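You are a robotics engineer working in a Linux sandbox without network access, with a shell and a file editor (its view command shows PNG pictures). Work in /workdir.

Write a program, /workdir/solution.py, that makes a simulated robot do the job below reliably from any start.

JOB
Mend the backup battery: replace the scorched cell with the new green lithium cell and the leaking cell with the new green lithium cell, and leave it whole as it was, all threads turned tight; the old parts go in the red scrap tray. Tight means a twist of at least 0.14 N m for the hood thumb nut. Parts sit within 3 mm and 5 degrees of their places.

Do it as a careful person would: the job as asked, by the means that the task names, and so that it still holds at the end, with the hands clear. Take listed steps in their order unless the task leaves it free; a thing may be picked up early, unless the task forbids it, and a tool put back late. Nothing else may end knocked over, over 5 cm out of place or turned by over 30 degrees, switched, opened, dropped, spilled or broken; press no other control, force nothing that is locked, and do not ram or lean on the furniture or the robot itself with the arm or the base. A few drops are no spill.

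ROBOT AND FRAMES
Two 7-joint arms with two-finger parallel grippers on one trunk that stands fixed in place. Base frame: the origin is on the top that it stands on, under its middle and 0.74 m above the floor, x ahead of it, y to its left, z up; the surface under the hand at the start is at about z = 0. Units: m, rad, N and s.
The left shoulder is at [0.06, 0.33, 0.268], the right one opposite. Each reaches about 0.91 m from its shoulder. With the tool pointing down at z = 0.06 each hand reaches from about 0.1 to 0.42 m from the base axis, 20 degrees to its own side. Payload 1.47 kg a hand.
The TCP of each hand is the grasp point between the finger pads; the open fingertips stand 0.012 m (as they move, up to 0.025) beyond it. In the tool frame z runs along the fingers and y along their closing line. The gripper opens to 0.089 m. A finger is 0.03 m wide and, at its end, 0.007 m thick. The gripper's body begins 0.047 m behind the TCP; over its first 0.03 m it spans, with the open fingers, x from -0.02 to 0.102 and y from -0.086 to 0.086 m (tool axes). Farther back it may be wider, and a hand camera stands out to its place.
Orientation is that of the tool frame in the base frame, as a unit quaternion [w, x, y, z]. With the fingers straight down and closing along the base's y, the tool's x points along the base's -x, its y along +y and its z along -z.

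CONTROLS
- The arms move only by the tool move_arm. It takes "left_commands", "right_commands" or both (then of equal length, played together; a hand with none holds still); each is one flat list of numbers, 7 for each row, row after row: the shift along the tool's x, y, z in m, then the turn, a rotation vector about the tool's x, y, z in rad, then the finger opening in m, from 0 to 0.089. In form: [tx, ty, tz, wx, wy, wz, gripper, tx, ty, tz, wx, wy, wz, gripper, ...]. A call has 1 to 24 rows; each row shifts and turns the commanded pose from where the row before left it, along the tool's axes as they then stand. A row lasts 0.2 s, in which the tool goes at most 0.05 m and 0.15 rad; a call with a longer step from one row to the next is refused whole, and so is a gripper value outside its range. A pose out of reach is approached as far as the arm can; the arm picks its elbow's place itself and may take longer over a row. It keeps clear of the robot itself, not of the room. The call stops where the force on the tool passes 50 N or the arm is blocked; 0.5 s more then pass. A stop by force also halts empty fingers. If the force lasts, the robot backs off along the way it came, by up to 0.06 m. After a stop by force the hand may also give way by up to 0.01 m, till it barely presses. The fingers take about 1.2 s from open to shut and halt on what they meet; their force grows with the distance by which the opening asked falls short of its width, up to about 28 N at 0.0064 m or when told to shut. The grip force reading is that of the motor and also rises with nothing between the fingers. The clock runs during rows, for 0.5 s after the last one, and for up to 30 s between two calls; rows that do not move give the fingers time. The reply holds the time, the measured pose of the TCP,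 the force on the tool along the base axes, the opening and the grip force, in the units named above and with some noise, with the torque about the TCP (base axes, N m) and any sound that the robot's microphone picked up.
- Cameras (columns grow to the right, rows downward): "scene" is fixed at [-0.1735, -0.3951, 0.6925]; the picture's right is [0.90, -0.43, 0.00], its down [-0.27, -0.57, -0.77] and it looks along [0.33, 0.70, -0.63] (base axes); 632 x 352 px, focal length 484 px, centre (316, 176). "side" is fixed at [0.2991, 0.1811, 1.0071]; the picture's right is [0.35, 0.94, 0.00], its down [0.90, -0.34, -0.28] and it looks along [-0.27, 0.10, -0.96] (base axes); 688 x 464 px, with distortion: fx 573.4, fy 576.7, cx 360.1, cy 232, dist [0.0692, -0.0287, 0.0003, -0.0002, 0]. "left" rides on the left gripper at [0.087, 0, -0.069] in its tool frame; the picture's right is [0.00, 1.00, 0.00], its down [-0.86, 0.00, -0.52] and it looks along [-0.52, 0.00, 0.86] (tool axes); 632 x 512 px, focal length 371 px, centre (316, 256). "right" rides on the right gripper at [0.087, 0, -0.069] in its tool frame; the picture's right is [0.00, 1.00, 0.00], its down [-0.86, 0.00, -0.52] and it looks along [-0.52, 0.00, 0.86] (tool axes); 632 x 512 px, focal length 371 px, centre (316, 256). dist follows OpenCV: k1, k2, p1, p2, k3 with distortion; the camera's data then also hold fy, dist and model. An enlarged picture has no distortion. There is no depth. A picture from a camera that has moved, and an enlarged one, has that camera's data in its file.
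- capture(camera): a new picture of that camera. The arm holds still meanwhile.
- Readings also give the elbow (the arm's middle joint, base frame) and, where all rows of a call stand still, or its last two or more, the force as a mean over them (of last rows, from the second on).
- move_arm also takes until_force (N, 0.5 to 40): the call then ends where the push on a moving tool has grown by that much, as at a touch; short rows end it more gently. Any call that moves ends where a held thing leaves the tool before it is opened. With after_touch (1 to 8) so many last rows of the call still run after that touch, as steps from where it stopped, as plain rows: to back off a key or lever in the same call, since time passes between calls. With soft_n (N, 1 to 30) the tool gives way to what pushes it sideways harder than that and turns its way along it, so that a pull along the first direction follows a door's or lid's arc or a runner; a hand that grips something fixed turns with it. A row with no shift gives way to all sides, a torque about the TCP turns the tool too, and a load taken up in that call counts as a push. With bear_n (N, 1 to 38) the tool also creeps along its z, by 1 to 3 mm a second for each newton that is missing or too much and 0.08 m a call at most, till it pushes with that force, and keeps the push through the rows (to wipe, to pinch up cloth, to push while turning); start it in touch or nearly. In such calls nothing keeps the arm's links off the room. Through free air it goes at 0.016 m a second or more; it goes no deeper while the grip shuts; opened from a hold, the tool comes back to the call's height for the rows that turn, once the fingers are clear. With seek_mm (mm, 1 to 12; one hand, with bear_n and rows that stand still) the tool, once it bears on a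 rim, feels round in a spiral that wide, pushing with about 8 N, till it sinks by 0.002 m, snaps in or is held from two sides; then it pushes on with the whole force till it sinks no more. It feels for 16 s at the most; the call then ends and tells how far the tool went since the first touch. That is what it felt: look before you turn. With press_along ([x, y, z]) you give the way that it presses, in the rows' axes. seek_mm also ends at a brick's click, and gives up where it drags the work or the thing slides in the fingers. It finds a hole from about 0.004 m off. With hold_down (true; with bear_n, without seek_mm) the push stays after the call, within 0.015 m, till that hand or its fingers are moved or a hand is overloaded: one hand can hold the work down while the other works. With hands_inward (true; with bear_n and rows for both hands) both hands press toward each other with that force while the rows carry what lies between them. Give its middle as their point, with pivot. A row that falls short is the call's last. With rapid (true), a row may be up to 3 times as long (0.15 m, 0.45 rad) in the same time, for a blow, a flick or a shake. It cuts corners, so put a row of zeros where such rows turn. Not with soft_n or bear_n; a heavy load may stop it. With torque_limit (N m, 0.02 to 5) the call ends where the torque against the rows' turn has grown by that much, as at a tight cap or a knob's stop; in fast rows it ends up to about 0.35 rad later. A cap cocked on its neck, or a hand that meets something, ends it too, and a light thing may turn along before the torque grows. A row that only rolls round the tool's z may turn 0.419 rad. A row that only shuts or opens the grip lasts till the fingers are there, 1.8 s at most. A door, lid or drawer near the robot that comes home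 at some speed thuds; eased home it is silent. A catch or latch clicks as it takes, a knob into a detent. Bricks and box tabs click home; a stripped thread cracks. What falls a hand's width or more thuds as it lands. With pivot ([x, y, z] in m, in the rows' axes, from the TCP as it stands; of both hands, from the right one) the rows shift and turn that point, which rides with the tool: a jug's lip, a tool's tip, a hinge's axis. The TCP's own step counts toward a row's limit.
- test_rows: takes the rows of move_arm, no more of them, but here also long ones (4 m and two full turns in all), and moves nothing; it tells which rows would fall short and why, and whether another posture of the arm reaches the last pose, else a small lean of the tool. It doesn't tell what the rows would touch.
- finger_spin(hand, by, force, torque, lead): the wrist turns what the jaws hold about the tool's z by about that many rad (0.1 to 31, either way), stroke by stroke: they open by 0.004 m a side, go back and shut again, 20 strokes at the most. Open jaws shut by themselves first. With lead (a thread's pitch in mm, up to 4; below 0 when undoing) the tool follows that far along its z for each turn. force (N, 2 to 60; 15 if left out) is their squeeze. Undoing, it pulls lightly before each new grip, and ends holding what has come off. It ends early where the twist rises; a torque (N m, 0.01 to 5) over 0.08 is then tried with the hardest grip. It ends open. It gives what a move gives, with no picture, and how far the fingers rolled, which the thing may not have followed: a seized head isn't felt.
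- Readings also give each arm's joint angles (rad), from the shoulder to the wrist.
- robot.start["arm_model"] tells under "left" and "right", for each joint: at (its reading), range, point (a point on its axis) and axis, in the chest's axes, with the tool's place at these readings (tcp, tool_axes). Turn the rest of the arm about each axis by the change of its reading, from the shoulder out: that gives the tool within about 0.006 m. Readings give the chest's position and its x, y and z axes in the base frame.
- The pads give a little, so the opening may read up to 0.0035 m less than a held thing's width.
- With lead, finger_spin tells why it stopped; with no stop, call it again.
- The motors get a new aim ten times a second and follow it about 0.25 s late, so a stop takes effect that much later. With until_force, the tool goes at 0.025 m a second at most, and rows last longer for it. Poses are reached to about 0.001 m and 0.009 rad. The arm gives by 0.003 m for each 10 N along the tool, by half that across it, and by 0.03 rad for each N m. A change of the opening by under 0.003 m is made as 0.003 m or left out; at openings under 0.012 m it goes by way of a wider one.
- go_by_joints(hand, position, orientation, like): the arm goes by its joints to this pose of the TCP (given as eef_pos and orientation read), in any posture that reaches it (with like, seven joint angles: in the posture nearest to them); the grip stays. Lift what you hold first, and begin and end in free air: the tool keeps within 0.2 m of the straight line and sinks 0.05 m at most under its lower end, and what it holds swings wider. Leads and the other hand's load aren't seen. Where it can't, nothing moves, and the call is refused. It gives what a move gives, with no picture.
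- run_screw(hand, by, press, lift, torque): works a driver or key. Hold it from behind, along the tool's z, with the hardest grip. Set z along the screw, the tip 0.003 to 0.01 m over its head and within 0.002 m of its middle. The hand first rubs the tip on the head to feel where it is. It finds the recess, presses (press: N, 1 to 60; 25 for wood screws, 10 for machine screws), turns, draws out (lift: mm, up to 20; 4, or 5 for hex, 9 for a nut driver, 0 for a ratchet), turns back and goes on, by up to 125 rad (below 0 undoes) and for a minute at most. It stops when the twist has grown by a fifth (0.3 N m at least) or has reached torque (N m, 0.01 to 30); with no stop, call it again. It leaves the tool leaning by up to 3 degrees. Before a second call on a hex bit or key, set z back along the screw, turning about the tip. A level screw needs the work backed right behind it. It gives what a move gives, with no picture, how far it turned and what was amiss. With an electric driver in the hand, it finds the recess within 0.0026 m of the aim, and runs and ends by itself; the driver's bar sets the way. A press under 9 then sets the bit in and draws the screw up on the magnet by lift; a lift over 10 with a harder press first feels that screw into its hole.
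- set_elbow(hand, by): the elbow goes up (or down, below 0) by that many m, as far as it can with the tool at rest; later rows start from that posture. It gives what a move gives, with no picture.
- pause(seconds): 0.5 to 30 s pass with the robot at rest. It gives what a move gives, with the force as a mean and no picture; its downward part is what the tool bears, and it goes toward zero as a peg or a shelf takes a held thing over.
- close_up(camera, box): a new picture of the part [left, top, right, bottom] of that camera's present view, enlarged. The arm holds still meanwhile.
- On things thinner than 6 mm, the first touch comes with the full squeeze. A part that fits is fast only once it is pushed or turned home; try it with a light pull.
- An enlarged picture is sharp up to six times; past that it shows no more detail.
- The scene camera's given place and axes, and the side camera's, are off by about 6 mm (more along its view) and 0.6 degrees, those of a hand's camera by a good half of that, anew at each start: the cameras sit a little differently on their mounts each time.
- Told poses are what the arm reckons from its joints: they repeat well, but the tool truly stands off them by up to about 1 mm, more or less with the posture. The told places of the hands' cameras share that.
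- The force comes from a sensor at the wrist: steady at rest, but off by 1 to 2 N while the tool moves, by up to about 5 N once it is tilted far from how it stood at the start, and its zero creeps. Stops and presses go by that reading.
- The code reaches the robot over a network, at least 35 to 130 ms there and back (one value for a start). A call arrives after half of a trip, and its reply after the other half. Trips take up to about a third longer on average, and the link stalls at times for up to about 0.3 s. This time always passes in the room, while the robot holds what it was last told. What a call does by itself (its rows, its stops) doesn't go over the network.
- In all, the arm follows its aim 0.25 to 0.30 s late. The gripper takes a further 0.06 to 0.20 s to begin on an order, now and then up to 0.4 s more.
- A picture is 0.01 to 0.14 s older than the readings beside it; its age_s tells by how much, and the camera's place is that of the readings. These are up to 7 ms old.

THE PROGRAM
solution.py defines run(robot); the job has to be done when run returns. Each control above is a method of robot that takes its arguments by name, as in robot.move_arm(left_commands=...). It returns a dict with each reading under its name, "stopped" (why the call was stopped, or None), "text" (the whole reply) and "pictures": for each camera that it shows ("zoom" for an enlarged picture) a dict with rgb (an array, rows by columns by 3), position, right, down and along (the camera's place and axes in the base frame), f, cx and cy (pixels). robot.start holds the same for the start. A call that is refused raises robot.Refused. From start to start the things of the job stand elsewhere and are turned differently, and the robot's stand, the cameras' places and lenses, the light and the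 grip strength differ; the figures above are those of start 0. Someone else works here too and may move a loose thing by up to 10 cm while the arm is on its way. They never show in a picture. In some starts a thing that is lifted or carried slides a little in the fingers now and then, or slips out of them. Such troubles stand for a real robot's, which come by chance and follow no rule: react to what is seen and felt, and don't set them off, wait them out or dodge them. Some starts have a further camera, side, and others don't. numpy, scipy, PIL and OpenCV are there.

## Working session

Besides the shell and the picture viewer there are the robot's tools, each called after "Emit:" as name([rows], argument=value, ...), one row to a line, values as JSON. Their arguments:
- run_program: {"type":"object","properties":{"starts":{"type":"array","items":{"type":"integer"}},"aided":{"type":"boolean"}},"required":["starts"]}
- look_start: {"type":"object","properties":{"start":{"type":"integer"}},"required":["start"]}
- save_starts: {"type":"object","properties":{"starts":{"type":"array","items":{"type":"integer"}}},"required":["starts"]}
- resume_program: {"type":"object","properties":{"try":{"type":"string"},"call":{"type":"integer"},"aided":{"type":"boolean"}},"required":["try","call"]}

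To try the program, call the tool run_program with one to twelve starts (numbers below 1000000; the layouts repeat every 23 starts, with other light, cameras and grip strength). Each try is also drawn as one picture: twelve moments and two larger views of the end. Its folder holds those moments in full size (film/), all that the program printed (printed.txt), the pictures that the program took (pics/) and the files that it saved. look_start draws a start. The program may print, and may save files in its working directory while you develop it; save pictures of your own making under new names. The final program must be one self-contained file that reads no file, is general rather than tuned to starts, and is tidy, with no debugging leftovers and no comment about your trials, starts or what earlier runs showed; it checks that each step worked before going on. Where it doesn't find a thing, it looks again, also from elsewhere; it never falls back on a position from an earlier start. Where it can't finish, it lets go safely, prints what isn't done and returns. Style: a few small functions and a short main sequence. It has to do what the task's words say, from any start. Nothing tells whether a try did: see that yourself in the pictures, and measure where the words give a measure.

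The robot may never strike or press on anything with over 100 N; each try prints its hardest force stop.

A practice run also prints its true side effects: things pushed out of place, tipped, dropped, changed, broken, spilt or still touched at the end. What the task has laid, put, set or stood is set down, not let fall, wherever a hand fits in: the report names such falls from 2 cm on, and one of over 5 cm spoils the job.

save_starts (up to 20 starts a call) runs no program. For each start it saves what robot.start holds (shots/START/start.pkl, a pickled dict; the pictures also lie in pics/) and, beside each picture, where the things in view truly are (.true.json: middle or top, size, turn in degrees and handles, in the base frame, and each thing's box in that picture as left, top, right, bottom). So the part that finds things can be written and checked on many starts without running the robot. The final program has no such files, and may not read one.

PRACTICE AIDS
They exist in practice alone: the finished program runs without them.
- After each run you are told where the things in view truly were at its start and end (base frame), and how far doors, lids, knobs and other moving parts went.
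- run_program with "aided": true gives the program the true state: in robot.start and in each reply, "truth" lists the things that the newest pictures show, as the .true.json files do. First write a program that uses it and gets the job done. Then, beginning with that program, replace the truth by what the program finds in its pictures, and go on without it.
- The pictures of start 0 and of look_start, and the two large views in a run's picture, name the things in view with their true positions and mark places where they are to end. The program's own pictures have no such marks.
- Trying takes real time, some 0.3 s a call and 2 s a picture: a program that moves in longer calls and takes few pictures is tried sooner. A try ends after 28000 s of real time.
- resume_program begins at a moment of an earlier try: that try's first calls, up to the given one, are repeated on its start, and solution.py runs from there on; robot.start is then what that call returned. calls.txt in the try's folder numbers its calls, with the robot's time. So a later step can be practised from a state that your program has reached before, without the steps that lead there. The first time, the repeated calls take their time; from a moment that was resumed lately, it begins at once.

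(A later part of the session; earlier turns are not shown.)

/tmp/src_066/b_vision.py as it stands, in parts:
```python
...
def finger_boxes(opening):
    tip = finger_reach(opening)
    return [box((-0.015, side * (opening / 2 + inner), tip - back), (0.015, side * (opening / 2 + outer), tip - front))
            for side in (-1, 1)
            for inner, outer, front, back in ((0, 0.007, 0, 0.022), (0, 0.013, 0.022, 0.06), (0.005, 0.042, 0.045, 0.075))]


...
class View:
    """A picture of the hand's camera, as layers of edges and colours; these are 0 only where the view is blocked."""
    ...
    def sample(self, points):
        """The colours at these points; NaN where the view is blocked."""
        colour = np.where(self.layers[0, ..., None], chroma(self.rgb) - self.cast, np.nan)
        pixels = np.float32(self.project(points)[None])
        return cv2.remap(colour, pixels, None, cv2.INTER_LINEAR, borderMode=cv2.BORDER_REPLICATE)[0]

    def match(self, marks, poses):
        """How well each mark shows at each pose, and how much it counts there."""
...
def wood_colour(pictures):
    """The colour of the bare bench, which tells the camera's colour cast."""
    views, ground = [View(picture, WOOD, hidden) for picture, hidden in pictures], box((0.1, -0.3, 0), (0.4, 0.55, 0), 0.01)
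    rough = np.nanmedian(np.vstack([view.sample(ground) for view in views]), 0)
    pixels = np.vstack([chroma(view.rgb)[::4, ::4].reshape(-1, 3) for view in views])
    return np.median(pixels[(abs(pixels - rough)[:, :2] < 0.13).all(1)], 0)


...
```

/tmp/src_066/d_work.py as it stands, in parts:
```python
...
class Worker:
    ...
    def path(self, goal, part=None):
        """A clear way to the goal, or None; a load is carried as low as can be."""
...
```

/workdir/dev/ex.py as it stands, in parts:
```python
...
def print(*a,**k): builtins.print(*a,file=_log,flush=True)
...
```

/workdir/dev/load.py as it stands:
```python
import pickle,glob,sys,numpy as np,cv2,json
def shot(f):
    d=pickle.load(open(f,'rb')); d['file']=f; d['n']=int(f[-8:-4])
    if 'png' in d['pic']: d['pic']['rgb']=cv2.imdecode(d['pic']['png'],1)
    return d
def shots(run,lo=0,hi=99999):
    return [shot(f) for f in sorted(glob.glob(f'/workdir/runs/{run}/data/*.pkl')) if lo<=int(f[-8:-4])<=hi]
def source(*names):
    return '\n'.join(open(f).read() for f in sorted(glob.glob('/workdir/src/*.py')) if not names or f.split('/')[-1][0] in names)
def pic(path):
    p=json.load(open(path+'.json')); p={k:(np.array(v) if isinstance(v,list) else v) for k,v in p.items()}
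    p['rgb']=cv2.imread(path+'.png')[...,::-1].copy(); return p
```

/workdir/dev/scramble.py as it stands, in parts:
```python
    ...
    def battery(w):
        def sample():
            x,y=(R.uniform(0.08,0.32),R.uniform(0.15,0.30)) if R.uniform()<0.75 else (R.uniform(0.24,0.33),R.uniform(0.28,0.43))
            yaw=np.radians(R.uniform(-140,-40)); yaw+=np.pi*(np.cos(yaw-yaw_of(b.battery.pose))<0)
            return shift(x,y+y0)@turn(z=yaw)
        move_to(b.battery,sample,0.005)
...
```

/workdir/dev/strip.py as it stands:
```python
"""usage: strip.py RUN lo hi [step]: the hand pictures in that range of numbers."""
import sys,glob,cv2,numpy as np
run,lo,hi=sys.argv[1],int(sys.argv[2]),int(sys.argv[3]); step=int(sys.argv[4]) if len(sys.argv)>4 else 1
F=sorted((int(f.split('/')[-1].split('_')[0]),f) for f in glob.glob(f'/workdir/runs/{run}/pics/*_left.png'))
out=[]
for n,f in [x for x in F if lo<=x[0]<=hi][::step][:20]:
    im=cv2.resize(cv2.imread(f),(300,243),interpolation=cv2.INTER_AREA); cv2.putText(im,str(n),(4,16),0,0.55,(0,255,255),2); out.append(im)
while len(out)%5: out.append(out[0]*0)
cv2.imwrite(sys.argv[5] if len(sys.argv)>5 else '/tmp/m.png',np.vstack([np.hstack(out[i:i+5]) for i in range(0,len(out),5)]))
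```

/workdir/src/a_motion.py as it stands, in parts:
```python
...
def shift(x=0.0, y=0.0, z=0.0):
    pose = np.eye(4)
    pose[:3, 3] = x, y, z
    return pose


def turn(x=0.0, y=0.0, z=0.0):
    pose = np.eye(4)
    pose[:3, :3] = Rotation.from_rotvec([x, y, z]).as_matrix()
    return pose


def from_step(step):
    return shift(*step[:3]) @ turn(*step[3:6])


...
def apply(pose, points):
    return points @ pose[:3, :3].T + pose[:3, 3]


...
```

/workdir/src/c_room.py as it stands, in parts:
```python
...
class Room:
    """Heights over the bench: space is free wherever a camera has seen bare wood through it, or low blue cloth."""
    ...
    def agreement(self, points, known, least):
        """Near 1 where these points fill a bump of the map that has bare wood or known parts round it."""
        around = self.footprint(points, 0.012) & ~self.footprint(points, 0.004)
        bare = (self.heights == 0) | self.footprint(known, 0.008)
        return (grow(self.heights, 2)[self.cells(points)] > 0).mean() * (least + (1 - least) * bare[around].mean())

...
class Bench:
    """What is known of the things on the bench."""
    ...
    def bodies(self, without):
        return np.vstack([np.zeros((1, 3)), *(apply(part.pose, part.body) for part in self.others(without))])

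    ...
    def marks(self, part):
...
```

Emit:
run_program(starts=[701,704,707,708,711,713,715,722], aided=true)

```text
start 701: the program ran to its end; ended at 977 s after 753 calls; force stops 0; side effects: bb scorched was dropped, not set down; picture: runs/068_start701/film.png
truly, at the start (base frame, m): backup battery base middle [0.191, 0.165, 0.054], turned -95.0 degrees; green lithium cell middle [0.181, 0.496, 0.033], turned -46.0 degrees; green lithium cell middle [0.206, 0.443, 0.039], turned -56.0 degrees; red contact board middle [0.191, 0.165, 0.083], turned -95.0 degrees; grey battery hood middle [0.191, 0.165, 0.082], turned -95.0 degrees; hood thumb nut middle [0.198, 0.239, 0.1], turned -95.0 degrees; hood thumb nut middle [0.184, 0.092, 0.1], turned -95.0 degrees; red scrap tray top [0.196, -0.011, 0.004], turned 77.0 degrees; blue cloth middle [0.43, 0.525, 0.022], its own corners [[0.35, 0.565, 0.009], [0.375, 0.535, 0.001], [0.477, 0.426, 0.001], [0.423, 0.607, 0.006]], 21% lying open; battery leaflet middle [0.472, 0.161, 0.133], turned -104.0 degrees; new cell holder middle [0.21, 0.395, 0.01], turned -72.0 degrees; teal t-shirt middle [0.479, -0.183, 0.035], its own corners (two of the hem, then the upper outer ends) [[0.56, -0.187, 0.002], [0.484, -0.206, 0.001], [0.463, -0.084, 0.001], [0.54, -0.256, 0.003]], the middle of its top edge [0.387, -0.13, 0.002], 17% lying open; red scrap tray middle [0.196, -0.011, 0.014], turned -103.0 degrees; relay box middle [0.228, -0.198, 0.013], turned -90.0 degrees
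truly, at the end (base frame, m): backup battery base middle [0.247, 0.188, 0.054], turned -73.0 degrees; green lithium cell middle [0.234, 0.231, 0.043], turned -73.0 degrees; green lithium cell middle [0.181, 0.496, 0.033], turned -46.0 degrees; green lithium cell middle [0.251, 0.174, 0.043], turned -74.0 degrees; green lithium cell middle [0.206, 0.443, 0.039], turned -56.0 degrees; red contact board middle [0.091, 0.086, 0.008], turned -95.0 degrees; grey battery hood middle [0.321, 0.448, 0.012], turned -50.0 degrees; hood thumb nut middle [0.297, 0.304, 0.007], turned 154.0 degrees; hood thumb nut middle [0.152, 0.112, 0.007], turned 87.0 degrees; scorched cell middle [0.284, 0.075, 0.009], turned -116.0 degrees; leaking cell middle [0.26, 0.145, 0.043], turned -74.0 degrees; red scrap tray top [0.196, -0.011, 0.004], turned 77.0 degrees; folded teal t-shirt middle [0.293, -0.411, 0.031], turned -89.0 degrees; red scrap tray middle [0.196, -0.011, 0.014], turned -103.0 degrees; folded teal t-shirt middle [0.301, -0.406, 0.01], turned -91.0 degrees; battery leaflet middle [0.472, 0.161, 0.133], turned -104.0 degrees
scrap old cell: the old cell has left the fingers
scrap old cell: the arm stopped: stopped in row 12 (left hand): the force on the tool changed by as much as was asked
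scrap old cell: the old cell is not where it should be
scrap old cell: the arm stopped: stopped in row 12 (left hand): the force on the tool changed by as much as was asked
scrap old cell: the arm stopped: stopped in row 12 (left hand): the force on the tool changed by as much as was asked
scrap old cell: the arm stopped: stopped in row 12 (left hand): the force on the tool changed by as much as was asked
scrap old cell: the fingers missed the old cell
scrap old cell: the arm stopped: out of reach
Not done: 'scrap old cell' and the steps after it.

start 704: the program ran to its end; ended at 1697 s after 1568 calls; force stops 0; side effects: none; picture: runs/068_start704/film.png
truly, at the start (base frame, m): backup battery base middle [0.222, 0.178, 0.054], turned -64.0 degrees; green lithium cell middle [0.202, 0.219, 0.043], turned -64.0 degrees; green lithium cell middle [0.153, 0.416, 0.039], turned 163.0 degrees; green lithium cell middle [0.229, 0.165, 0.043], turned -64.0 degrees; green lithium cell middle [0.238, 0.422, 0.033], turned -40.0 degrees; red contact board middle [0.222, 0.178, 0.083], turned -64.0 degrees; grey battery hood middle [0.222, 0.178, 0.082], turned -64.0 degrees; hood thumb nut middle [0.189, 0.245, 0.1], turned -64.0 degrees; hood thumb nut middle [0.255, 0.112, 0.1], turned -64.0 degrees; scorched cell middle [0.215, 0.192, 0.043], turned -64.0 degrees; leaking cell middle [0.242, 0.138, 0.043], turned -64.0 degrees; red scrap tray top [0.21, -0.031, 0.004], turned 68.0 degrees; battery leaflet middle [0.467, 0.191, 0.133], turned -90.0 degrees; blue cloth middle [0.43, 0.525, 0.022], its own corners [[0.35, 0.565, 0.009], [0.375, 0.535, 0.001], [0.477, 0.426, 0.001], [0.423, 0.607, 0.006]], 21% lying open; new cell holder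 middle [0.177, 0.408, 0.01], turned -85.0 degrees; red scrap tray middle [0.21, -0.031, 0.014], turned -112.0 degrees
truly, at the end (base frame, m): backup battery base middle [0.222, 0.178, 0.054], turned -64.0 degrees; green lithium cell middle [0.203, 0.218, 0.043], turned -64.0 degrees; green lithium cell middle [0.229, 0.164, 0.043], turned -64.0 degrees; green lithium cell middle [0.216, 0.191, 0.043], turned -134.0 degrees; red contact board middle [0.223, 0.178, 0.083], turned -64.0 degrees; grey battery hood middle [0.223, 0.177, 0.082], turned -64.0 degrees; hood thumb nut middle [0.19, 0.244, 0.1], turned 87.0 degrees; hood thumb nut middle [0.255, 0.112, 0.1], turned 128.0 degrees; scorched cell middle [0.163, -0.024, 0.037], turned -87.0 degrees; leaking cell middle [0.217, -0.012, 0.037], turned 119.0 degrees; red scrap tray top [0.21, -0.031, 0.004], turned 68.0 degrees; folded teal t-shirt middle [0.293, -0.411, 0.031], turned -89.0 degrees; battery leaflet middle [0.467, 0.191, 0.133], turned -90.0 degrees; folded teal t-shirt middle [0.301, -0.406, 0.01], turned -91.0 degrees; six pole terminal middle [0.188, 0.302, 0.011], turned -92.0 degrees; red scrap tray middle [0.21, -0.031, 0.014], turned -112.0 degrees
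stand up spares: the new cell has left the fingers
scrap old cell: the old cell has left the fingers
scrap old cell: the old cell has left the fingers
mount nut: the nut is not between the fingers
The battery is mended.

start 707: the program ran to its end; ended at 1962 s after 1597 calls; force stops 0; side effects: pb terminal six tipped; pb terminal six was pushed out of place; picture: runs/068_start707/film.png
truly, at the start (base frame, m): backup battery base middle [0.288, 0.159, 0.054], turned -91.0 degrees; green lithium cell middle [0.289, 0.204, 0.043], turned -91.0 degrees; green lithium cell middle [0.192, 0.228, 0.009], turned 118.0 degrees; green lithium cell middle [0.288, 0.144, 0.043], turned -91.0 degrees; green lithium cell middle [0.241, 0.288, 0.009], turned 16.0 degrees; red contact board middle [0.288, 0.159, 0.083], turned -91.0 degrees; grey battery hood middle [0.288, 0.159, 0.082], turned -91.0 degrees; hood thumb nut middle [0.289, 0.233, 0.1], turned -91.0 degrees; hood thumb nut middle [0.287, 0.085, 0.1], turned -91.0 degrees; scorched cell middle [0.288, 0.174, 0.043], turned -91.0 degrees; leaking cell middle [0.287, 0.114, 0.043], turned -91.0 degrees; red scrap tray top [0.135, -0.041, 0.004], turned -176.0 degrees; battery leaflet middle [0.438, 0.058, 0.133], turned -90.0 degrees; orange key switch middle [0.191, 0.869, 0.017], turned -90.0 degrees; white key switch middle [0.149, 0.869, 0.017], turned -90.0 degrees; green keycap middle [0.233, 0.869, 0.011], turned -90.0 degrees
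truly, at the end (base frame, m): backup battery base middle [0.286, 0.16, 0.054], turned -92.0 degrees; green lithium cell middle [0.287, 0.205, 0.043], turned -92.0 degrees; green lithium cell middle [0.287, 0.175, 0.043], turned -31.0 degrees; green lithium cell middle [0.286, 0.145, 0.043], turned -90.0 degrees; green lithium cell middle [0.284, 0.115, 0.043], turned -167.0 degrees; red contact board middle [0.286, 0.16, 0.083], turned -92.0 degrees; grey battery hood middle [0.286, 0.16, 0.082], turned -92.0 degrees; hood thumb nut middle [0.288, 0.234, 0.1], turned 44.0 degrees; hood thumb nut middle [0.284, 0.086, 0.1], turned 25.0 degrees; scorched cell middle [0.132, -0.018, 0.037], turned -74.0 degrees; leaking cell middle [0.153, -0.041, 0.037], turned -60.0 degrees; red scrap tray top [0.134, -0.041, 0.004], turned -175.0 degrees; folded teal t-shirt middle [0.293, -0.511, 0.031], turned -89.0 degrees; six pole terminal middle [0.164, 0.187, 0.008], turned -24.0 degrees; new cell holder middle [0.21, 0.365, 0.01], turned -73.0 degrees; folded teal t-shirt middle [0.301, -0.506, 0.01], turned -91.0 degrees
stand up spares: the arm stopped: stopped in row 12 (left hand): the force on the tool changed by as much as was asked
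scrap old cell: the old cell has left the fingers
scrap old cell: the old cell has left the fingers
mount new cell: the new cell has left the fingers
mount new cell: the new cell has left the fingers
The battery is mended.

start 708: the program ran to its end; ended at 1610 s after 1331 calls; force stops 0; side effects: none; picture: runs/068_start708/film.png
truly, at the start (base frame, m): backup battery base middle [0.111, 0.163, 0.054], turned -114.0 degrees; green lithium cell middle [0.129, 0.204, 0.043], turned -114.0 degrees; green lithium cell middle [0.111, 0.462, 0.009], turned 85.0 degrees; green lithium cell middle [0.105, 0.149, 0.043], turned -114.0 degrees; green lithium cell middle [0.236, 0.473, 0.033], turned 112.0 degrees; red contact board middle [0.111, 0.163, 0.083], turned -114.0 degrees; grey battery hood middle [0.111, 0.163, 0.082], turned -114.0 degrees; hood thumb nut middle [0.141, 0.231, 0.1], turned -114.0 degrees; hood thumb nut middle [0.081, 0.095, 0.1], turned -114.0 degrees; scorched cell middle [0.117, 0.177, 0.043], turned -114.0 degrees; leaking cell middle [0.092, 0.122, 0.043], turned -114.0 degrees; red scrap tray top [0.203, -0.029, 0.004], turned 87.0 degrees; battery leaflet middle [0.464, 0.165, 0.133], turned -94.0 degrees; teal t-shirt middle [0.479, -0.183, 0.035], its own corners (two of the hem, then the upper outer ends) [[0.56, -0.187, 0.002], [0.484, -0.206, 0.001], [0.463, -0.084, 0.001], [0.54, -0.256, 0.003]], the middle of its top edge [0.387, -0.13, 0.002], 17% lying open; orange key switch middle [0.191, 0.969, 0.017], turned -90.0 degrees; white key switch middle [0.149, 0.969, 0.017], turned -90.0 degrees
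truly, at the end (base frame, m): backup battery base middle [0.111, 0.163, 0.054], turned -114.0 degrees; green lithium cell middle [0.129, 0.204, 0.043], turned -114.0 degrees; green lithium cell middle [0.093, 0.121, 0.043], turned -80.0 degrees; green lithium cell middle [0.105, 0.149, 0.043], turned -114.0 degrees; green lithium cell middle [0.117, 0.177, 0.043], turned -98.0 degrees; red contact board middle [0.111, 0.162, 0.083], turned -114.0 degrees; grey battery hood middle [0.111, 0.163, 0.082], turned -114.0 degrees; hood thumb nut middle [0.141, 0.231, 0.1], turned 34.0 degrees; hood thumb nut middle [0.081, 0.095, 0.1], turned 31.0 degrees; scorched cell middle [0.207, -0.041, 0.013], turned -44.0 degrees; leaking cell middle [0.178, -0.027, 0.037], turned -75.0 degrees; red scrap tray top [0.203, -0.029, 0.004], turned 87.0 degrees; folded teal t-shirt middle [0.293, -0.411, 0.031], turned -89.0 degrees; folded teal t-shirt middle [0.301, -0.406, 0.01], turned -91.0 degrees; six pole terminal middle [0.188, 0.302, 0.011], turned -92.0 degrees; red scrap tray middle [0.203, -0.029, 0.014], turned -93.0 degrees
scrap old cell: the old cell has left the fingers
mount new cell: the new cell has left the fingers
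scrap old cell: the old cell has left the fingers
The battery is mended.

start 711: the program ran to its end; ended at 402 s after 306 calls; force stops 0; side effects: none; picture: runs/068_start711/film.png
truly, at the start (base frame, m): backup battery base middle [0.111, 0.162, 0.054], turned -82.0 degrees; green lithium cell middle [0.104, 0.207, 0.043], turned -82.0 degrees; green lithium cell middle [0.226, 0.397, 0.033], turned 171.0 degrees; green lithium cell middle [0.113, 0.147, 0.043], turned -82.0 degrees; green lithium cell middle [0.227, 0.279, 0.033], turned 66.0 degrees; red contact board middle [0.111, 0.162, 0.083], turned -82.0 degrees; grey battery hood middle [0.111, 0.162, 0.082], turned -82.0 degrees; hood thumb nut middle [0.1, 0.235, 0.1], turned -82.0 degrees; hood thumb nut middle [0.122, 0.089, 0.1], turned -82.0 degrees; scorched cell middle [0.109, 0.177, 0.043], turned -82.0 degrees; leaking cell middle [0.118, 0.118, 0.043], turned -82.0 degrees; red scrap tray top [0.221, -0.12, 0.004], turned 152.0 degrees; battery leaflet middle [0.448, 0.078, 0.133], turned -85.0 degrees; blue cloth middle [0.431, 0.425, 0.022], its own corners [[0.35, 0.464, 0.009], [0.375, 0.434, 0.001], [0.477, 0.326, 0.001], [0.423, 0.507, 0.006]], 21% lying open; teal t-shirt middle [0.479, -0.283, 0.035], its own corners (two of the hem, then the upper outer ends) [[0.56, -0.288, 0.002], [0.484, -0.306, 0.001], [0.463, -0.185, 0.001], [0.54, -0.356, 0.003]], the middle of its top edge [0.387, -0.231, 0.002], 17% lying open; red scrap tray middle [0.221, -0.12, 0.014], turned -28.0 degrees
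truly, at the end (base frame, m): backup battery base middle [0.111, 0.162, 0.054], turned -82.0 degrees; green lithium cell middle [0.104, 0.207, 0.043], turned -82.0 degrees; green lithium cell middle [0.226, 0.397, 0.033], turned 171.0 degrees; green lithium cell middle [0.113, 0.147, 0.043], turned -82.0 degrees; green lithium cell middle [0.227, 0.279, 0.033], turned 66.0 degrees; red contact board middle [0.111, 0.162, 0.083], turned -82.0 degrees; grey battery hood middle [0.111, 0.162, 0.082], turned -82.0 degrees; hood thumb nut middle [0.1, 0.235, 0.1], turned -82.0 degrees; hood thumb nut middle [0.122, 0.089, 0.1], turned -82.0 degrees; scorched cell middle [0.109, 0.177, 0.043], turned -82.0 degrees; leaking cell middle [0.118, 0.118, 0.043], turned -82.0 degrees; red scrap tray top [0.221, -0.12, 0.004], turned 152.0 degrees; red scrap tray middle [0.221, -0.12, 0.014], turned -28.0 degrees; folded teal t-shirt middle [0.293, -0.511, 0.031], turned -89.0 degrees; folded teal t-shirt middle [0.301, -0.506, 0.01], turned -91.0 degrees; battery leaflet middle [0.448, 0.078, 0.133], turned -85.0 degrees
survey: the battery is not to be seen
survey: the battery is not to be seen
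survey: the battery is not to be seen
survey: the battery is not to be seen
survey: the battery is not to be seen
survey: the battery is not to be seen
survey: the battery is not to be seen
survey: the battery is not to be seen
Not done: 'survey' and the steps after it.

start 713: the program ran to its end; ended at 1350 s after 1155 calls; force stops 0; side effects: none; picture: runs/068_start713/film.png
truly, at the start (base frame, m): backup battery base middle [0.161, 0.168, 0.054], turned -100.0 degrees; green lithium cell middle [0.207, 0.379, 0.033], turned 14.0 degrees; green lithium cell middle [0.131, 0.492, 0.033], turned -34.0 degrees; red contact board middle [0.161, 0.168, 0.083], turned -100.0 degrees; grey battery hood middle [0.161, 0.168, 0.082], turned -100.0 degrees; hood thumb nut middle [0.174, 0.241, 0.1], turned -100.0 degrees; hood thumb nut middle [0.148, 0.095, 0.1], turned -100.0 degrees; red scrap tray top [0.232, -0.02, 0.004], turned 86.0 degrees; battery leaflet middle [0.428, 0.209, 0.133], turned -91.0 degrees; red scrap tray middle [0.232, -0.02, 0.014], turned -94.0 degrees; blue cloth middle [0.43, 0.525, 0.022], its own corners [[0.35, 0.565, 0.009], [0.375, 0.535, 0.001], [0.477, 0.426, 0.001], [0.423, 0.607, 0.006]], 21% lying open; teal t-shirt middle [0.479, -0.183, 0.035], its own corners (two of the hem, then the upper outer ends) [[0.56, -0.187, 0.002], [0.484, -0.206, 0.001], [0.463, -0.084, 0.001], [0.54, -0.256, 0.003]], the middle of its top edge [0.387, -0.13, 0.002], 17% lying open; new cell holder middle [0.225, 0.473, 0.01], turned -83.0 degrees; relay box middle [0.228, -0.198, 0.013], turned -90.0 degrees; six pole terminal middle [0.188, 0.302, 0.011], turned -92.0 degrees
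truly, at the end (base frame, m): backup battery base middle [0.233, 0.172, 0.054], turned -99.0 degrees; green lithium cell middle [0.241, 0.216, 0.043], turned -99.0 degrees; green lithium cell middle [0.236, 0.187, 0.043], turned -106.0 degrees; green lithium cell middle [0.116, -0.069, 0.033], turned -128.0 degrees; green lithium cell middle [0.131, 0.492, 0.033], turned -34.0 degrees; red contact board middle [0.188, 0.581, 0.008], turned 13.0 degrees; grey battery hood middle [0.068, 0.123, 0.012], turned -167.0 degrees; hood thumb nut middle [0.273, 0.328, 0.007], turned -160.0 degrees; hood thumb nut middle [0.116, 0.074, 0.007], turned 60.0 degrees; scorched cell middle [0.223, -0.018, 0.013], turned -136.0 degrees; leaking cell middle [0.186, 0.007, 0.037], turned -88.0 degrees; red scrap tray top [0.232, -0.02, 0.004], turned 86.0 degrees; purple gel jar middle [0.048, -0.098, 0.023], turned -11.0 degrees; folded teal t-shirt middle [0.293, -0.411, 0.031], turned -89.0 degrees; folded teal t-shirt middle [0.301, -0.406, 0.01], turned -91.0 degrees; red scrap tray middle [0.232, -0.02, 0.014], turned -94.0 degrees
scrap old cell: the old cell has left the fingers
scrap old cell: the old cell has left the fingers
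scrap old cell: the arm stopped: out of reach
scrap old cell: the arm stopped: out of reach
scrap old cell: there is no place for the old cell
scrap old cell: there is no place for the old cell
scrap old cell: there is no place for the old cell
scrap old cell: there is no place for the old cell
scrap old cell: there is no place for the old cell
Not done: 'scrap old cell' and the steps after it.

start 715: the program ran to its end; ended at 1134 s after 838 calls; force stops 0; side effects: pb terminal six was pushed out of place; picture: runs/068_start715/film.png
truly, at the start (base frame, m): backup battery base middle [0.13, 0.164, 0.054], turned -124.0 degrees; green lithium cell middle [0.156, 0.201, 0.043], turned -124.0 degrees; green lithium cell middle [0.235, 0.429, 0.033], turned 74.0 degrees; green lithium cell middle [0.122, 0.152, 0.043], turned -124.0 degrees; green lithium cell middle [0.25, 0.497, 0.033], turned 134.0 degrees; red contact board middle [0.13, 0.164, 0.083], turned -124.0 degrees; grey battery hood middle [0.13, 0.164, 0.082], turned -124.0 degrees; hood thumb nut middle [0.172, 0.225, 0.1], turned -124.0 degrees; hood thumb nut middle [0.089, 0.103, 0.1], turned -124.0 degrees; scorched cell middle [0.139, 0.176, 0.043], turned -124.0 degrees; leaking cell middle [0.105, 0.127, 0.043], turned -124.0 degrees; red scrap tray top [0.193, -0.03, 0.004], turned 100.0 degrees; battery leaflet middle [0.429, 0.158, 0.133], turned -97.0 degrees; teal t-shirt middle [0.479, -0.183, 0.035], its own corners (two of the hem, then the upper outer ends) [[0.56, -0.187, 0.002], [0.484, -0.206, 0.001], [0.463, -0.084, 0.001], [0.54, -0.256, 0.003]], the middle of its top edge [0.387, -0.13, 0.002], 17% lying open; blue cloth middle [0.43, 0.525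, 0.022], its own corners [[0.35, 0.565, 0.009], [0.375, 0.535, 0.001], [0.477, 0.426, 0.001], [0.423, 0.607, 0.006]], 21% lying open; new cell holder middle [0.166, 0.405, 0.01], turned -68.0 degrees
truly, at the end (base frame, m): backup battery base middle [0.2, 0.136, 0.054], turned -146.0 degrees; green lithium cell middle [0.238, 0.161, 0.043], turned -151.0 degrees; green lithium cell middle [0.235, 0.429, 0.033], turned 74.0 degrees; green lithium cell middle [0.187, 0.128, 0.043], turned -146.0 degrees; green lithium cell middle [0.25, 0.497, 0.033], turned 134.0 degrees; red contact board middle [0.308, 0.388, 0.008], turned -146.0 degrees; grey battery hood middle [0.164, 0.557, 0.012], turned -147.0 degrees; hood thumb nut middle [0.285, 0.28, 0.007], turned 120.0 degrees; hood thumb nut middle [0.032, 0.122, 0.007], turned 18.0 degrees; scorched cell middle [0.214, 0.288, 0.009], turned -76.0 degrees; leaking cell middle [0.162, 0.111, 0.043], turned -146.0 degrees; red scrap tray top [0.193, -0.03, 0.004], turned 100.0 degrees; relay box middle [0.229, -0.203, 0.013], turned -89.0 degrees; folded teal t-shirt middle [0.293, -0.411, 0.031], turned -89.0 degrees; folded teal t-shirt middle [0.301, -0.406, 0.01], turned -91.0 degrees; red scrap tray middle [0.193, -0.03, 0.014], turned -80.0 degrees
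scrap old cell: the old cell has left the fingers
scrap old cell: the old cell has left the fingers
scrap old cell: the arm stopped: stopped in row 5 (left hand): the force on the tool changed by as much as was asked
scrap old cell: the arm stopped: stopped in row 5 (left hand): the force on the tool changed by as much as was asked
scrap old cell: the arm stopped: stopped in row 6 (left hand): the force on the tool changed by as much as was asked
scrap old cell: the arm stopped: stopped in row 5 (left hand): the force on the tool changed by as much as was asked
scrap old cell: the arm stopped: stopped in row 6 (left hand): the force on the tool changed by as much as was asked
scrap old cell: the arm stopped: stopped in row 6 (left hand): the force on the tool changed by as much as was asked
Not done: 'scrap old cell' and the steps after it.

start 722: the program ran to its end; ended at 938 s after 748 calls; force stops 0; side effects: pb terminal six tipped; pb terminal six was pushed out of place; picture: runs/068_start722/film.png
truly, at the start (base frame, m): backup battery base middle [0.083, 0.149, 0.054], turned -106.0 degrees; green lithium cell middle [0.235, 0.35, 0.033], turned 143.0 degrees; green lithium cell middle [0.189, 0.41, 0.039], turned -130.0 degrees; red contact board middle [0.083, 0.149, 0.083], turned -106.0 degrees; grey battery hood middle [0.083, 0.149, 0.082], turned -106.0 degrees; hood thumb nut middle [0.103, 0.221, 0.1], turned -106.0 degrees; hood thumb nut middle [0.063, 0.078, 0.1], turned -106.0 degrees; red scrap tray top [0.268, -0.038, 0.004], turned 68.0 degrees; battery leaflet middle [0.5, 0.107, 0.133], turned -94.0 degrees; blue cloth middle [0.43, 0.475, 0.022], its own corners [[0.35, 0.515, 0.009], [0.375, 0.485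, 0.001], [0.477, 0.376, 0.001], [0.423, 0.557, 0.006]], 21% lying open; new cell holder middle [0.167, 0.4, 0.01], turned -81.0 degrees; red scrap tray middle [0.268, -0.038, 0.014], turned -112.0 degrees; six pole terminal middle [0.188, 0.252, 0.011], turned -92.0 degrees; teal t-shirt middle [0.479, -0.233, 0.035], its own corners (two of the hem, then the upper outer ends) [[0.56, -0.237, 0.002], [0.484, -0.256, 0.001], [0.463, -0.134, 0.001], [0.54, -0.306, 0.003]], the middle of its top edge [0.387, -0.18, 0.002], 17% lying open
truly, at the end (base frame, m): backup battery base middle [0.177, 0.112, 0.054], turned -128.0 degrees; green lithium cell middle [0.205, 0.147, 0.043], turned -128.0 degrees; green lithium cell middle [0.235, 0.35, 0.033], turned 143.0 degrees; green lithium cell middle [0.168, 0.1, 0.043], turned -128.0 degrees; green lithium cell middle [0.189, 0.41, 0.039], turned -130.0 degrees; red contact board middle [0.157, 0.204, 0.047], turned -46.0 degrees; grey battery hood middle [0.333, 0.268, 0.012], turned -83.0 degrees; hood thumb nut middle [0.297, 0.123, 0.007], turned 69.0 degrees; hood thumb nut middle [0.14, -0.033, 0.007], turned -8.0 degrees; scorched cell middle [0.187, 0.124, 0.043], turned -128.0 degrees; leaking cell middle [0.15, 0.076, 0.043], turned -128.0 degrees; red scrap tray top [0.268, -0.038, 0.004], turned 68.0 degrees; folded teal t-shirt middle [0.293, -0.461, 0.031], turned -89.0 degrees; red scrap tray middle [0.268, -0.038, 0.014], turned -112.0 degrees; folded teal t-shirt middle [0.301, -0.456, 0.01], turned -91.0 degrees; battery leaflet middle [0.5, 0.107, 0.133], turned -94.0 degrees
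take off board: the board has left the fingers
take off board: the board is out of reach
take off board: the board is out of reach
take off board: the board is not where it should be
take off board: the board is out of reach
take off board: the board is not where it should be
take off board: the board is out of reach
take off board: the board is not where it should be
Not done: 'take off board' and the steps after it.
```

```bash
cd /workdir && grep "^find\|^confirm" runs/068_start711/log.txt | cut -c1-200 | head -5; python3 dev/strip.py 068_start711 0 45
```

```text
find battery (109 167 56 up1.0: 0.27) (109 167 56 up1.0: 0.27) (109 167 56 up1.0: 0.27) (109 167 56 up1.0: 0.27) (104 162 51 up1.0: 0.25) (92 166 53 up1.0: 0.19) (49 289 56 up1.0: 0.15) (52 298 56 up1
find battery (110 168 56 up1.0: 0.28) (111 163 56 up1.0: 0.27) (111 163 56 up1.0: 0.27) (109 163 56 up1.0: 0.26) (95 160 56 up1.0: 0.22) (56 294 56 up1.0: 0.15) (98 304 56 up1.0: 0.10) (103 304 56 up1
find battery (111 159 56 up1.0: 0.27) (111 159 56 up1.0: 0.27) (108 164 54 up1.0: 0.27) (110 160 56 up1.0: 0.26) (111 162 56 up1.0: 0.26) (96 155 56 up1.0: 0.21) (66 301 56 up1.0: 0.11) (37 269 56 up1
find battery (110 158 56 up1.0: 0.26) (111 157 56 up1.0: 0.26) (111 158 57 up1.0: 0.26) (109 163 56 up1.0: 0.25) (110 163 56 up1.0: 0.25) (110 165 53 up1.0: 0.24) (113 163 56 up1.0: 0.24) (95 161 51 u
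find battery (109 168 56 up1.0: 0.27) (109 167 56 up1.0: 0.27) (110 162 57 up1.0: 0.26) (110 162 56 up1.0: 0.26) (110 163 56 up1.0: 0.26) (95 164 55 up1.0: 0.19) (62 298 55 up1.0: 0.14) (60 179 55 up1
```

View /tmp/m.png

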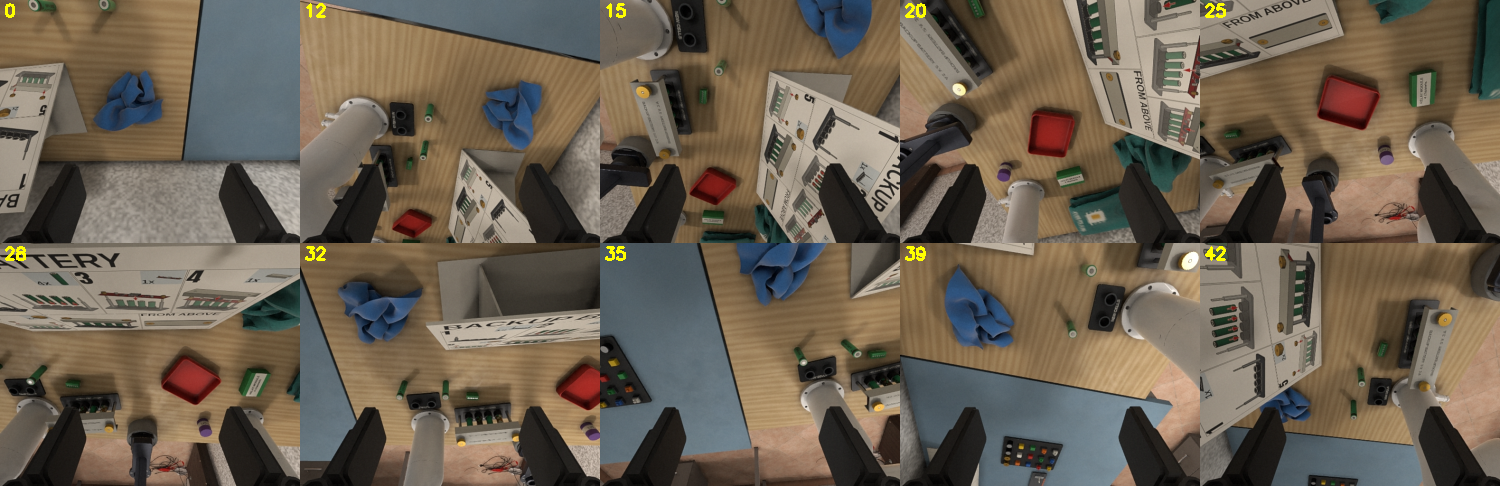

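```bash
cd /workdir && cat > /tmp/t_marg.py <<'E'
import glob,re,numpy as np
R={}
for f in sorted(glob.glob('/workdir/runs/0[4-6]*/log.txt')):
    run=f.split('/')[3]; n=int(run.split('start')[1]); step=0; cells=0
    for l in open(f):
        if l.startswith('====='):
            step+=1
            if step>1 or 'survey' not in l: break
        if l.startswith('find '):
            kind=l[5:].split(' (')[0]; c=[(np.array(m[:2],float),float(m[2])) for m in re.findall(r'\((-?\d+) (-?\d+) -?\d+ up\S+ ([-\d.]+)\)',l)]
            if not c: continue
            other=[q for p,q in c if np.linalg.norm(p-c[0][0])>30]
            if kind=='new cell': cells+=1; kind+=str(min(cells,2))
            R.setdefault(kind,[]).append((c[0][1],max(other,default=0),n,n%23))
for k,v in R.items():
    v=sorted(set(v)); print(k,len(v),'median %.2f'%np.median([x[0] for x in v]),'lowest',v[:7],'\n    highest false',sorted(v,key=lambda x:-x[1])[:4])
E
python3 /tmp/t_marg.py; cat > /tmp/t711.py <<'E'
import sys; sys.path.insert(0,'/workdir/dev')
from load import *
note=lambda *a,**k:None
exec(source())
def pics(S):
    out=[]
    for d in S:
        r=d['reply']; w_,x,y,z=r['left_orientation']
        T=from_step(np.r_[r['left_eef_pos'],Rotation.from_quat([x,y,z,w_]).as_rotvec()])
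        out.append((d['pic'],[apply(T,p) for p in finger_boxes(r['left_gripper_width'])]))
    return out
for run in sys.argv[1:]:
    S=shots(run,0,48)[:10]; P=pics(S); wood=wood_colour(P); V=[View(p,wood,h) for p,h in P]
    t=[o for d in S for o in d['truth'] if 'battery base' in o['name']][0]
    b=Bench(); marks=b.marks(b.battery); g=shift(*t['centre'][:2])@turn(z=np.radians(t['yaw']))
    p,q=fit(marks,V,g,(0.008,0.008,0.003,0,0,0.05)); out=[]
    for layer in np.unique(marks[:,10]):
        m=marks[marks[:,10]==layer]; vw=[v.match(m,p[None]) for v in V]
        out.append('%s %.2f'%('edge' if layer<0 else list(COLOURS)[int(layer)-BINS],sum((a*w).sum() for a,w in vw)/sum(w.sum() for a,w in vw)))
    room=Room(V); grey=np.vstack([v.sample(apply(p,marks[marks[:,10]==BINS+1][:,:3])) for v in V])
    print(run,'q %.2f'%q,*out,'agree %.2f'%room.agreement(apply(p,b.battery.body),b.bodies(b.battery),0.1),'wood',wood.round(2),'grey',np.nanmedian(grey,0).round(2))
E
python3 /tmp/t711.py 068_start711 065_start642 068_start722 068_start708 068_start713 068_start701
```

```text
battery 76 median 0.43 lowest [(0.06, 0.03, 142, 4), (0.27, 0.15, 711, 21), (0.3, 0.11, 708, 18), (0.31, 0.17, 642, 21), (0.32, 0.08, 15, 15), (0.34, 0.02, 715, 2), (0.34, 0.03, 356, 11)] 
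    highest false [(0.34, 0.19, 411, 20), (0.31, 0.17, 642, 21), (0.34, 0.17, 722, 9), (0.34, 0.16, 400, 9)]
tray 75 median 0.71 lowest [(0.55, 0, 707, 17), (0.55, 0.18, 482, 22), (0.56, 0, 316, 17), (0.57, 0, 410, 19), (0.57, 0, 615, 17), (0.57, 0.36, 408, 17), (0.58, 0, 617, 19)] 
    highest false [(0.67, 0.39, 330, 8), (0.77, 0.37, 414, 0), (0.57, 0.36, 408, 17), (0.72, 0.36, 704, 14)]
holder 74 median 0.60 lowest [(0.49, 0.16, 134, 19), (0.49, 0.18, 410, 19), (0.5, 0.23, 617, 19), (0.51, 0.18, 645, 1), (0.54, 0.2, 146, 8), (0.55, 0.21, 330, 8), (0.55, 0.24, 139, 1)] 
    highest false [(0.72, 0.29, 140, 2), (0.56, 0.27, 15, 15), (0.59, 0.27, 314, 15), (0.71, 0.27, 715, 2)]
new cell1 73 median 0.51 lowest [(0.42, 0.38, 604, 6), (0.42, 0.39, 604, 6), (0.43, 0.4, 305, 6), (0.43, 0.42, 402, 11), (0.44, 0.39, 707, 17), (0.44, 0.4, 132, 17), (0.44, 0.41, 121, 6)] 
    highest false [(0.59, 0.55, 146, 8), (0.58, 0.54, 606, 8), (0.59, 0.54, 330, 8), (0.57, 0.53, 600, 2)]
new cell2 73 median 0.48 lowest [(0.35, 0.25, 707, 17), (0.36, 0.23, 305, 6), (0.36, 0.24, 605, 7), (0.37, 0.23, 604, 6), (0.39, 0.24, 604, 6), (0.4, 0.31, 408, 17), (0.4, 0.34, 132, 17)] 
    highest false [(0.4, 0.35, 316, 17), (0.4, 0.34, 132, 17), (0.41, 0.32, 615, 17), (0.4, 0.31, 408, 17)]
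board 2 median 0.52 lowest [(0.52, 0.33, 132, 17), (0.52, 0.34, 132, 17)] 
    highest false [(0.52, 0.34, 132, 17), (0.52, 0.33, 132, 17)]
068_start711 q 0.39 edge 0.25 grey 0.78 dark 0.46 brass 0.63 agree 0.69 wood [0.2  0.33 4.7 ] grey [0.02 0.1  0.18]
065_start642 q 0.44 edge 0.30 grey 0.80 dark 0.50 brass 0.73 agree 0.70 wood [0.1  0.26 4.7 ] grey [0.02 0.1  0.09]
068_start722 q 0.39 edge 0.26 grey 0.76 dark 0.46 brass 0.56 agree 0.83 wood [0.16 0.32 4.98] grey [0.03 0.09 0.17]
068_start708 q 0.37 edge 0.23 grey 0.68 dark 0.43 brass 0.61 agree 0.82 wood [0.11 0.25 4.8 ] grey [0.02 0.09 0.14]
068_start713 q 0.44 edge 0.27 grey 0.81 dark 0.61 brass 0.82 agree 0.96 wood [0.15 0.29 4.81] grey [0.02 0.1  0.13]
068_start701 q 0.47 edge 0.30 grey 0.84 dark 0.57 brass 0.88 agree 1.00 wood [0.17 0.3  4.91] grey [0.03 0.1  0.13]
```

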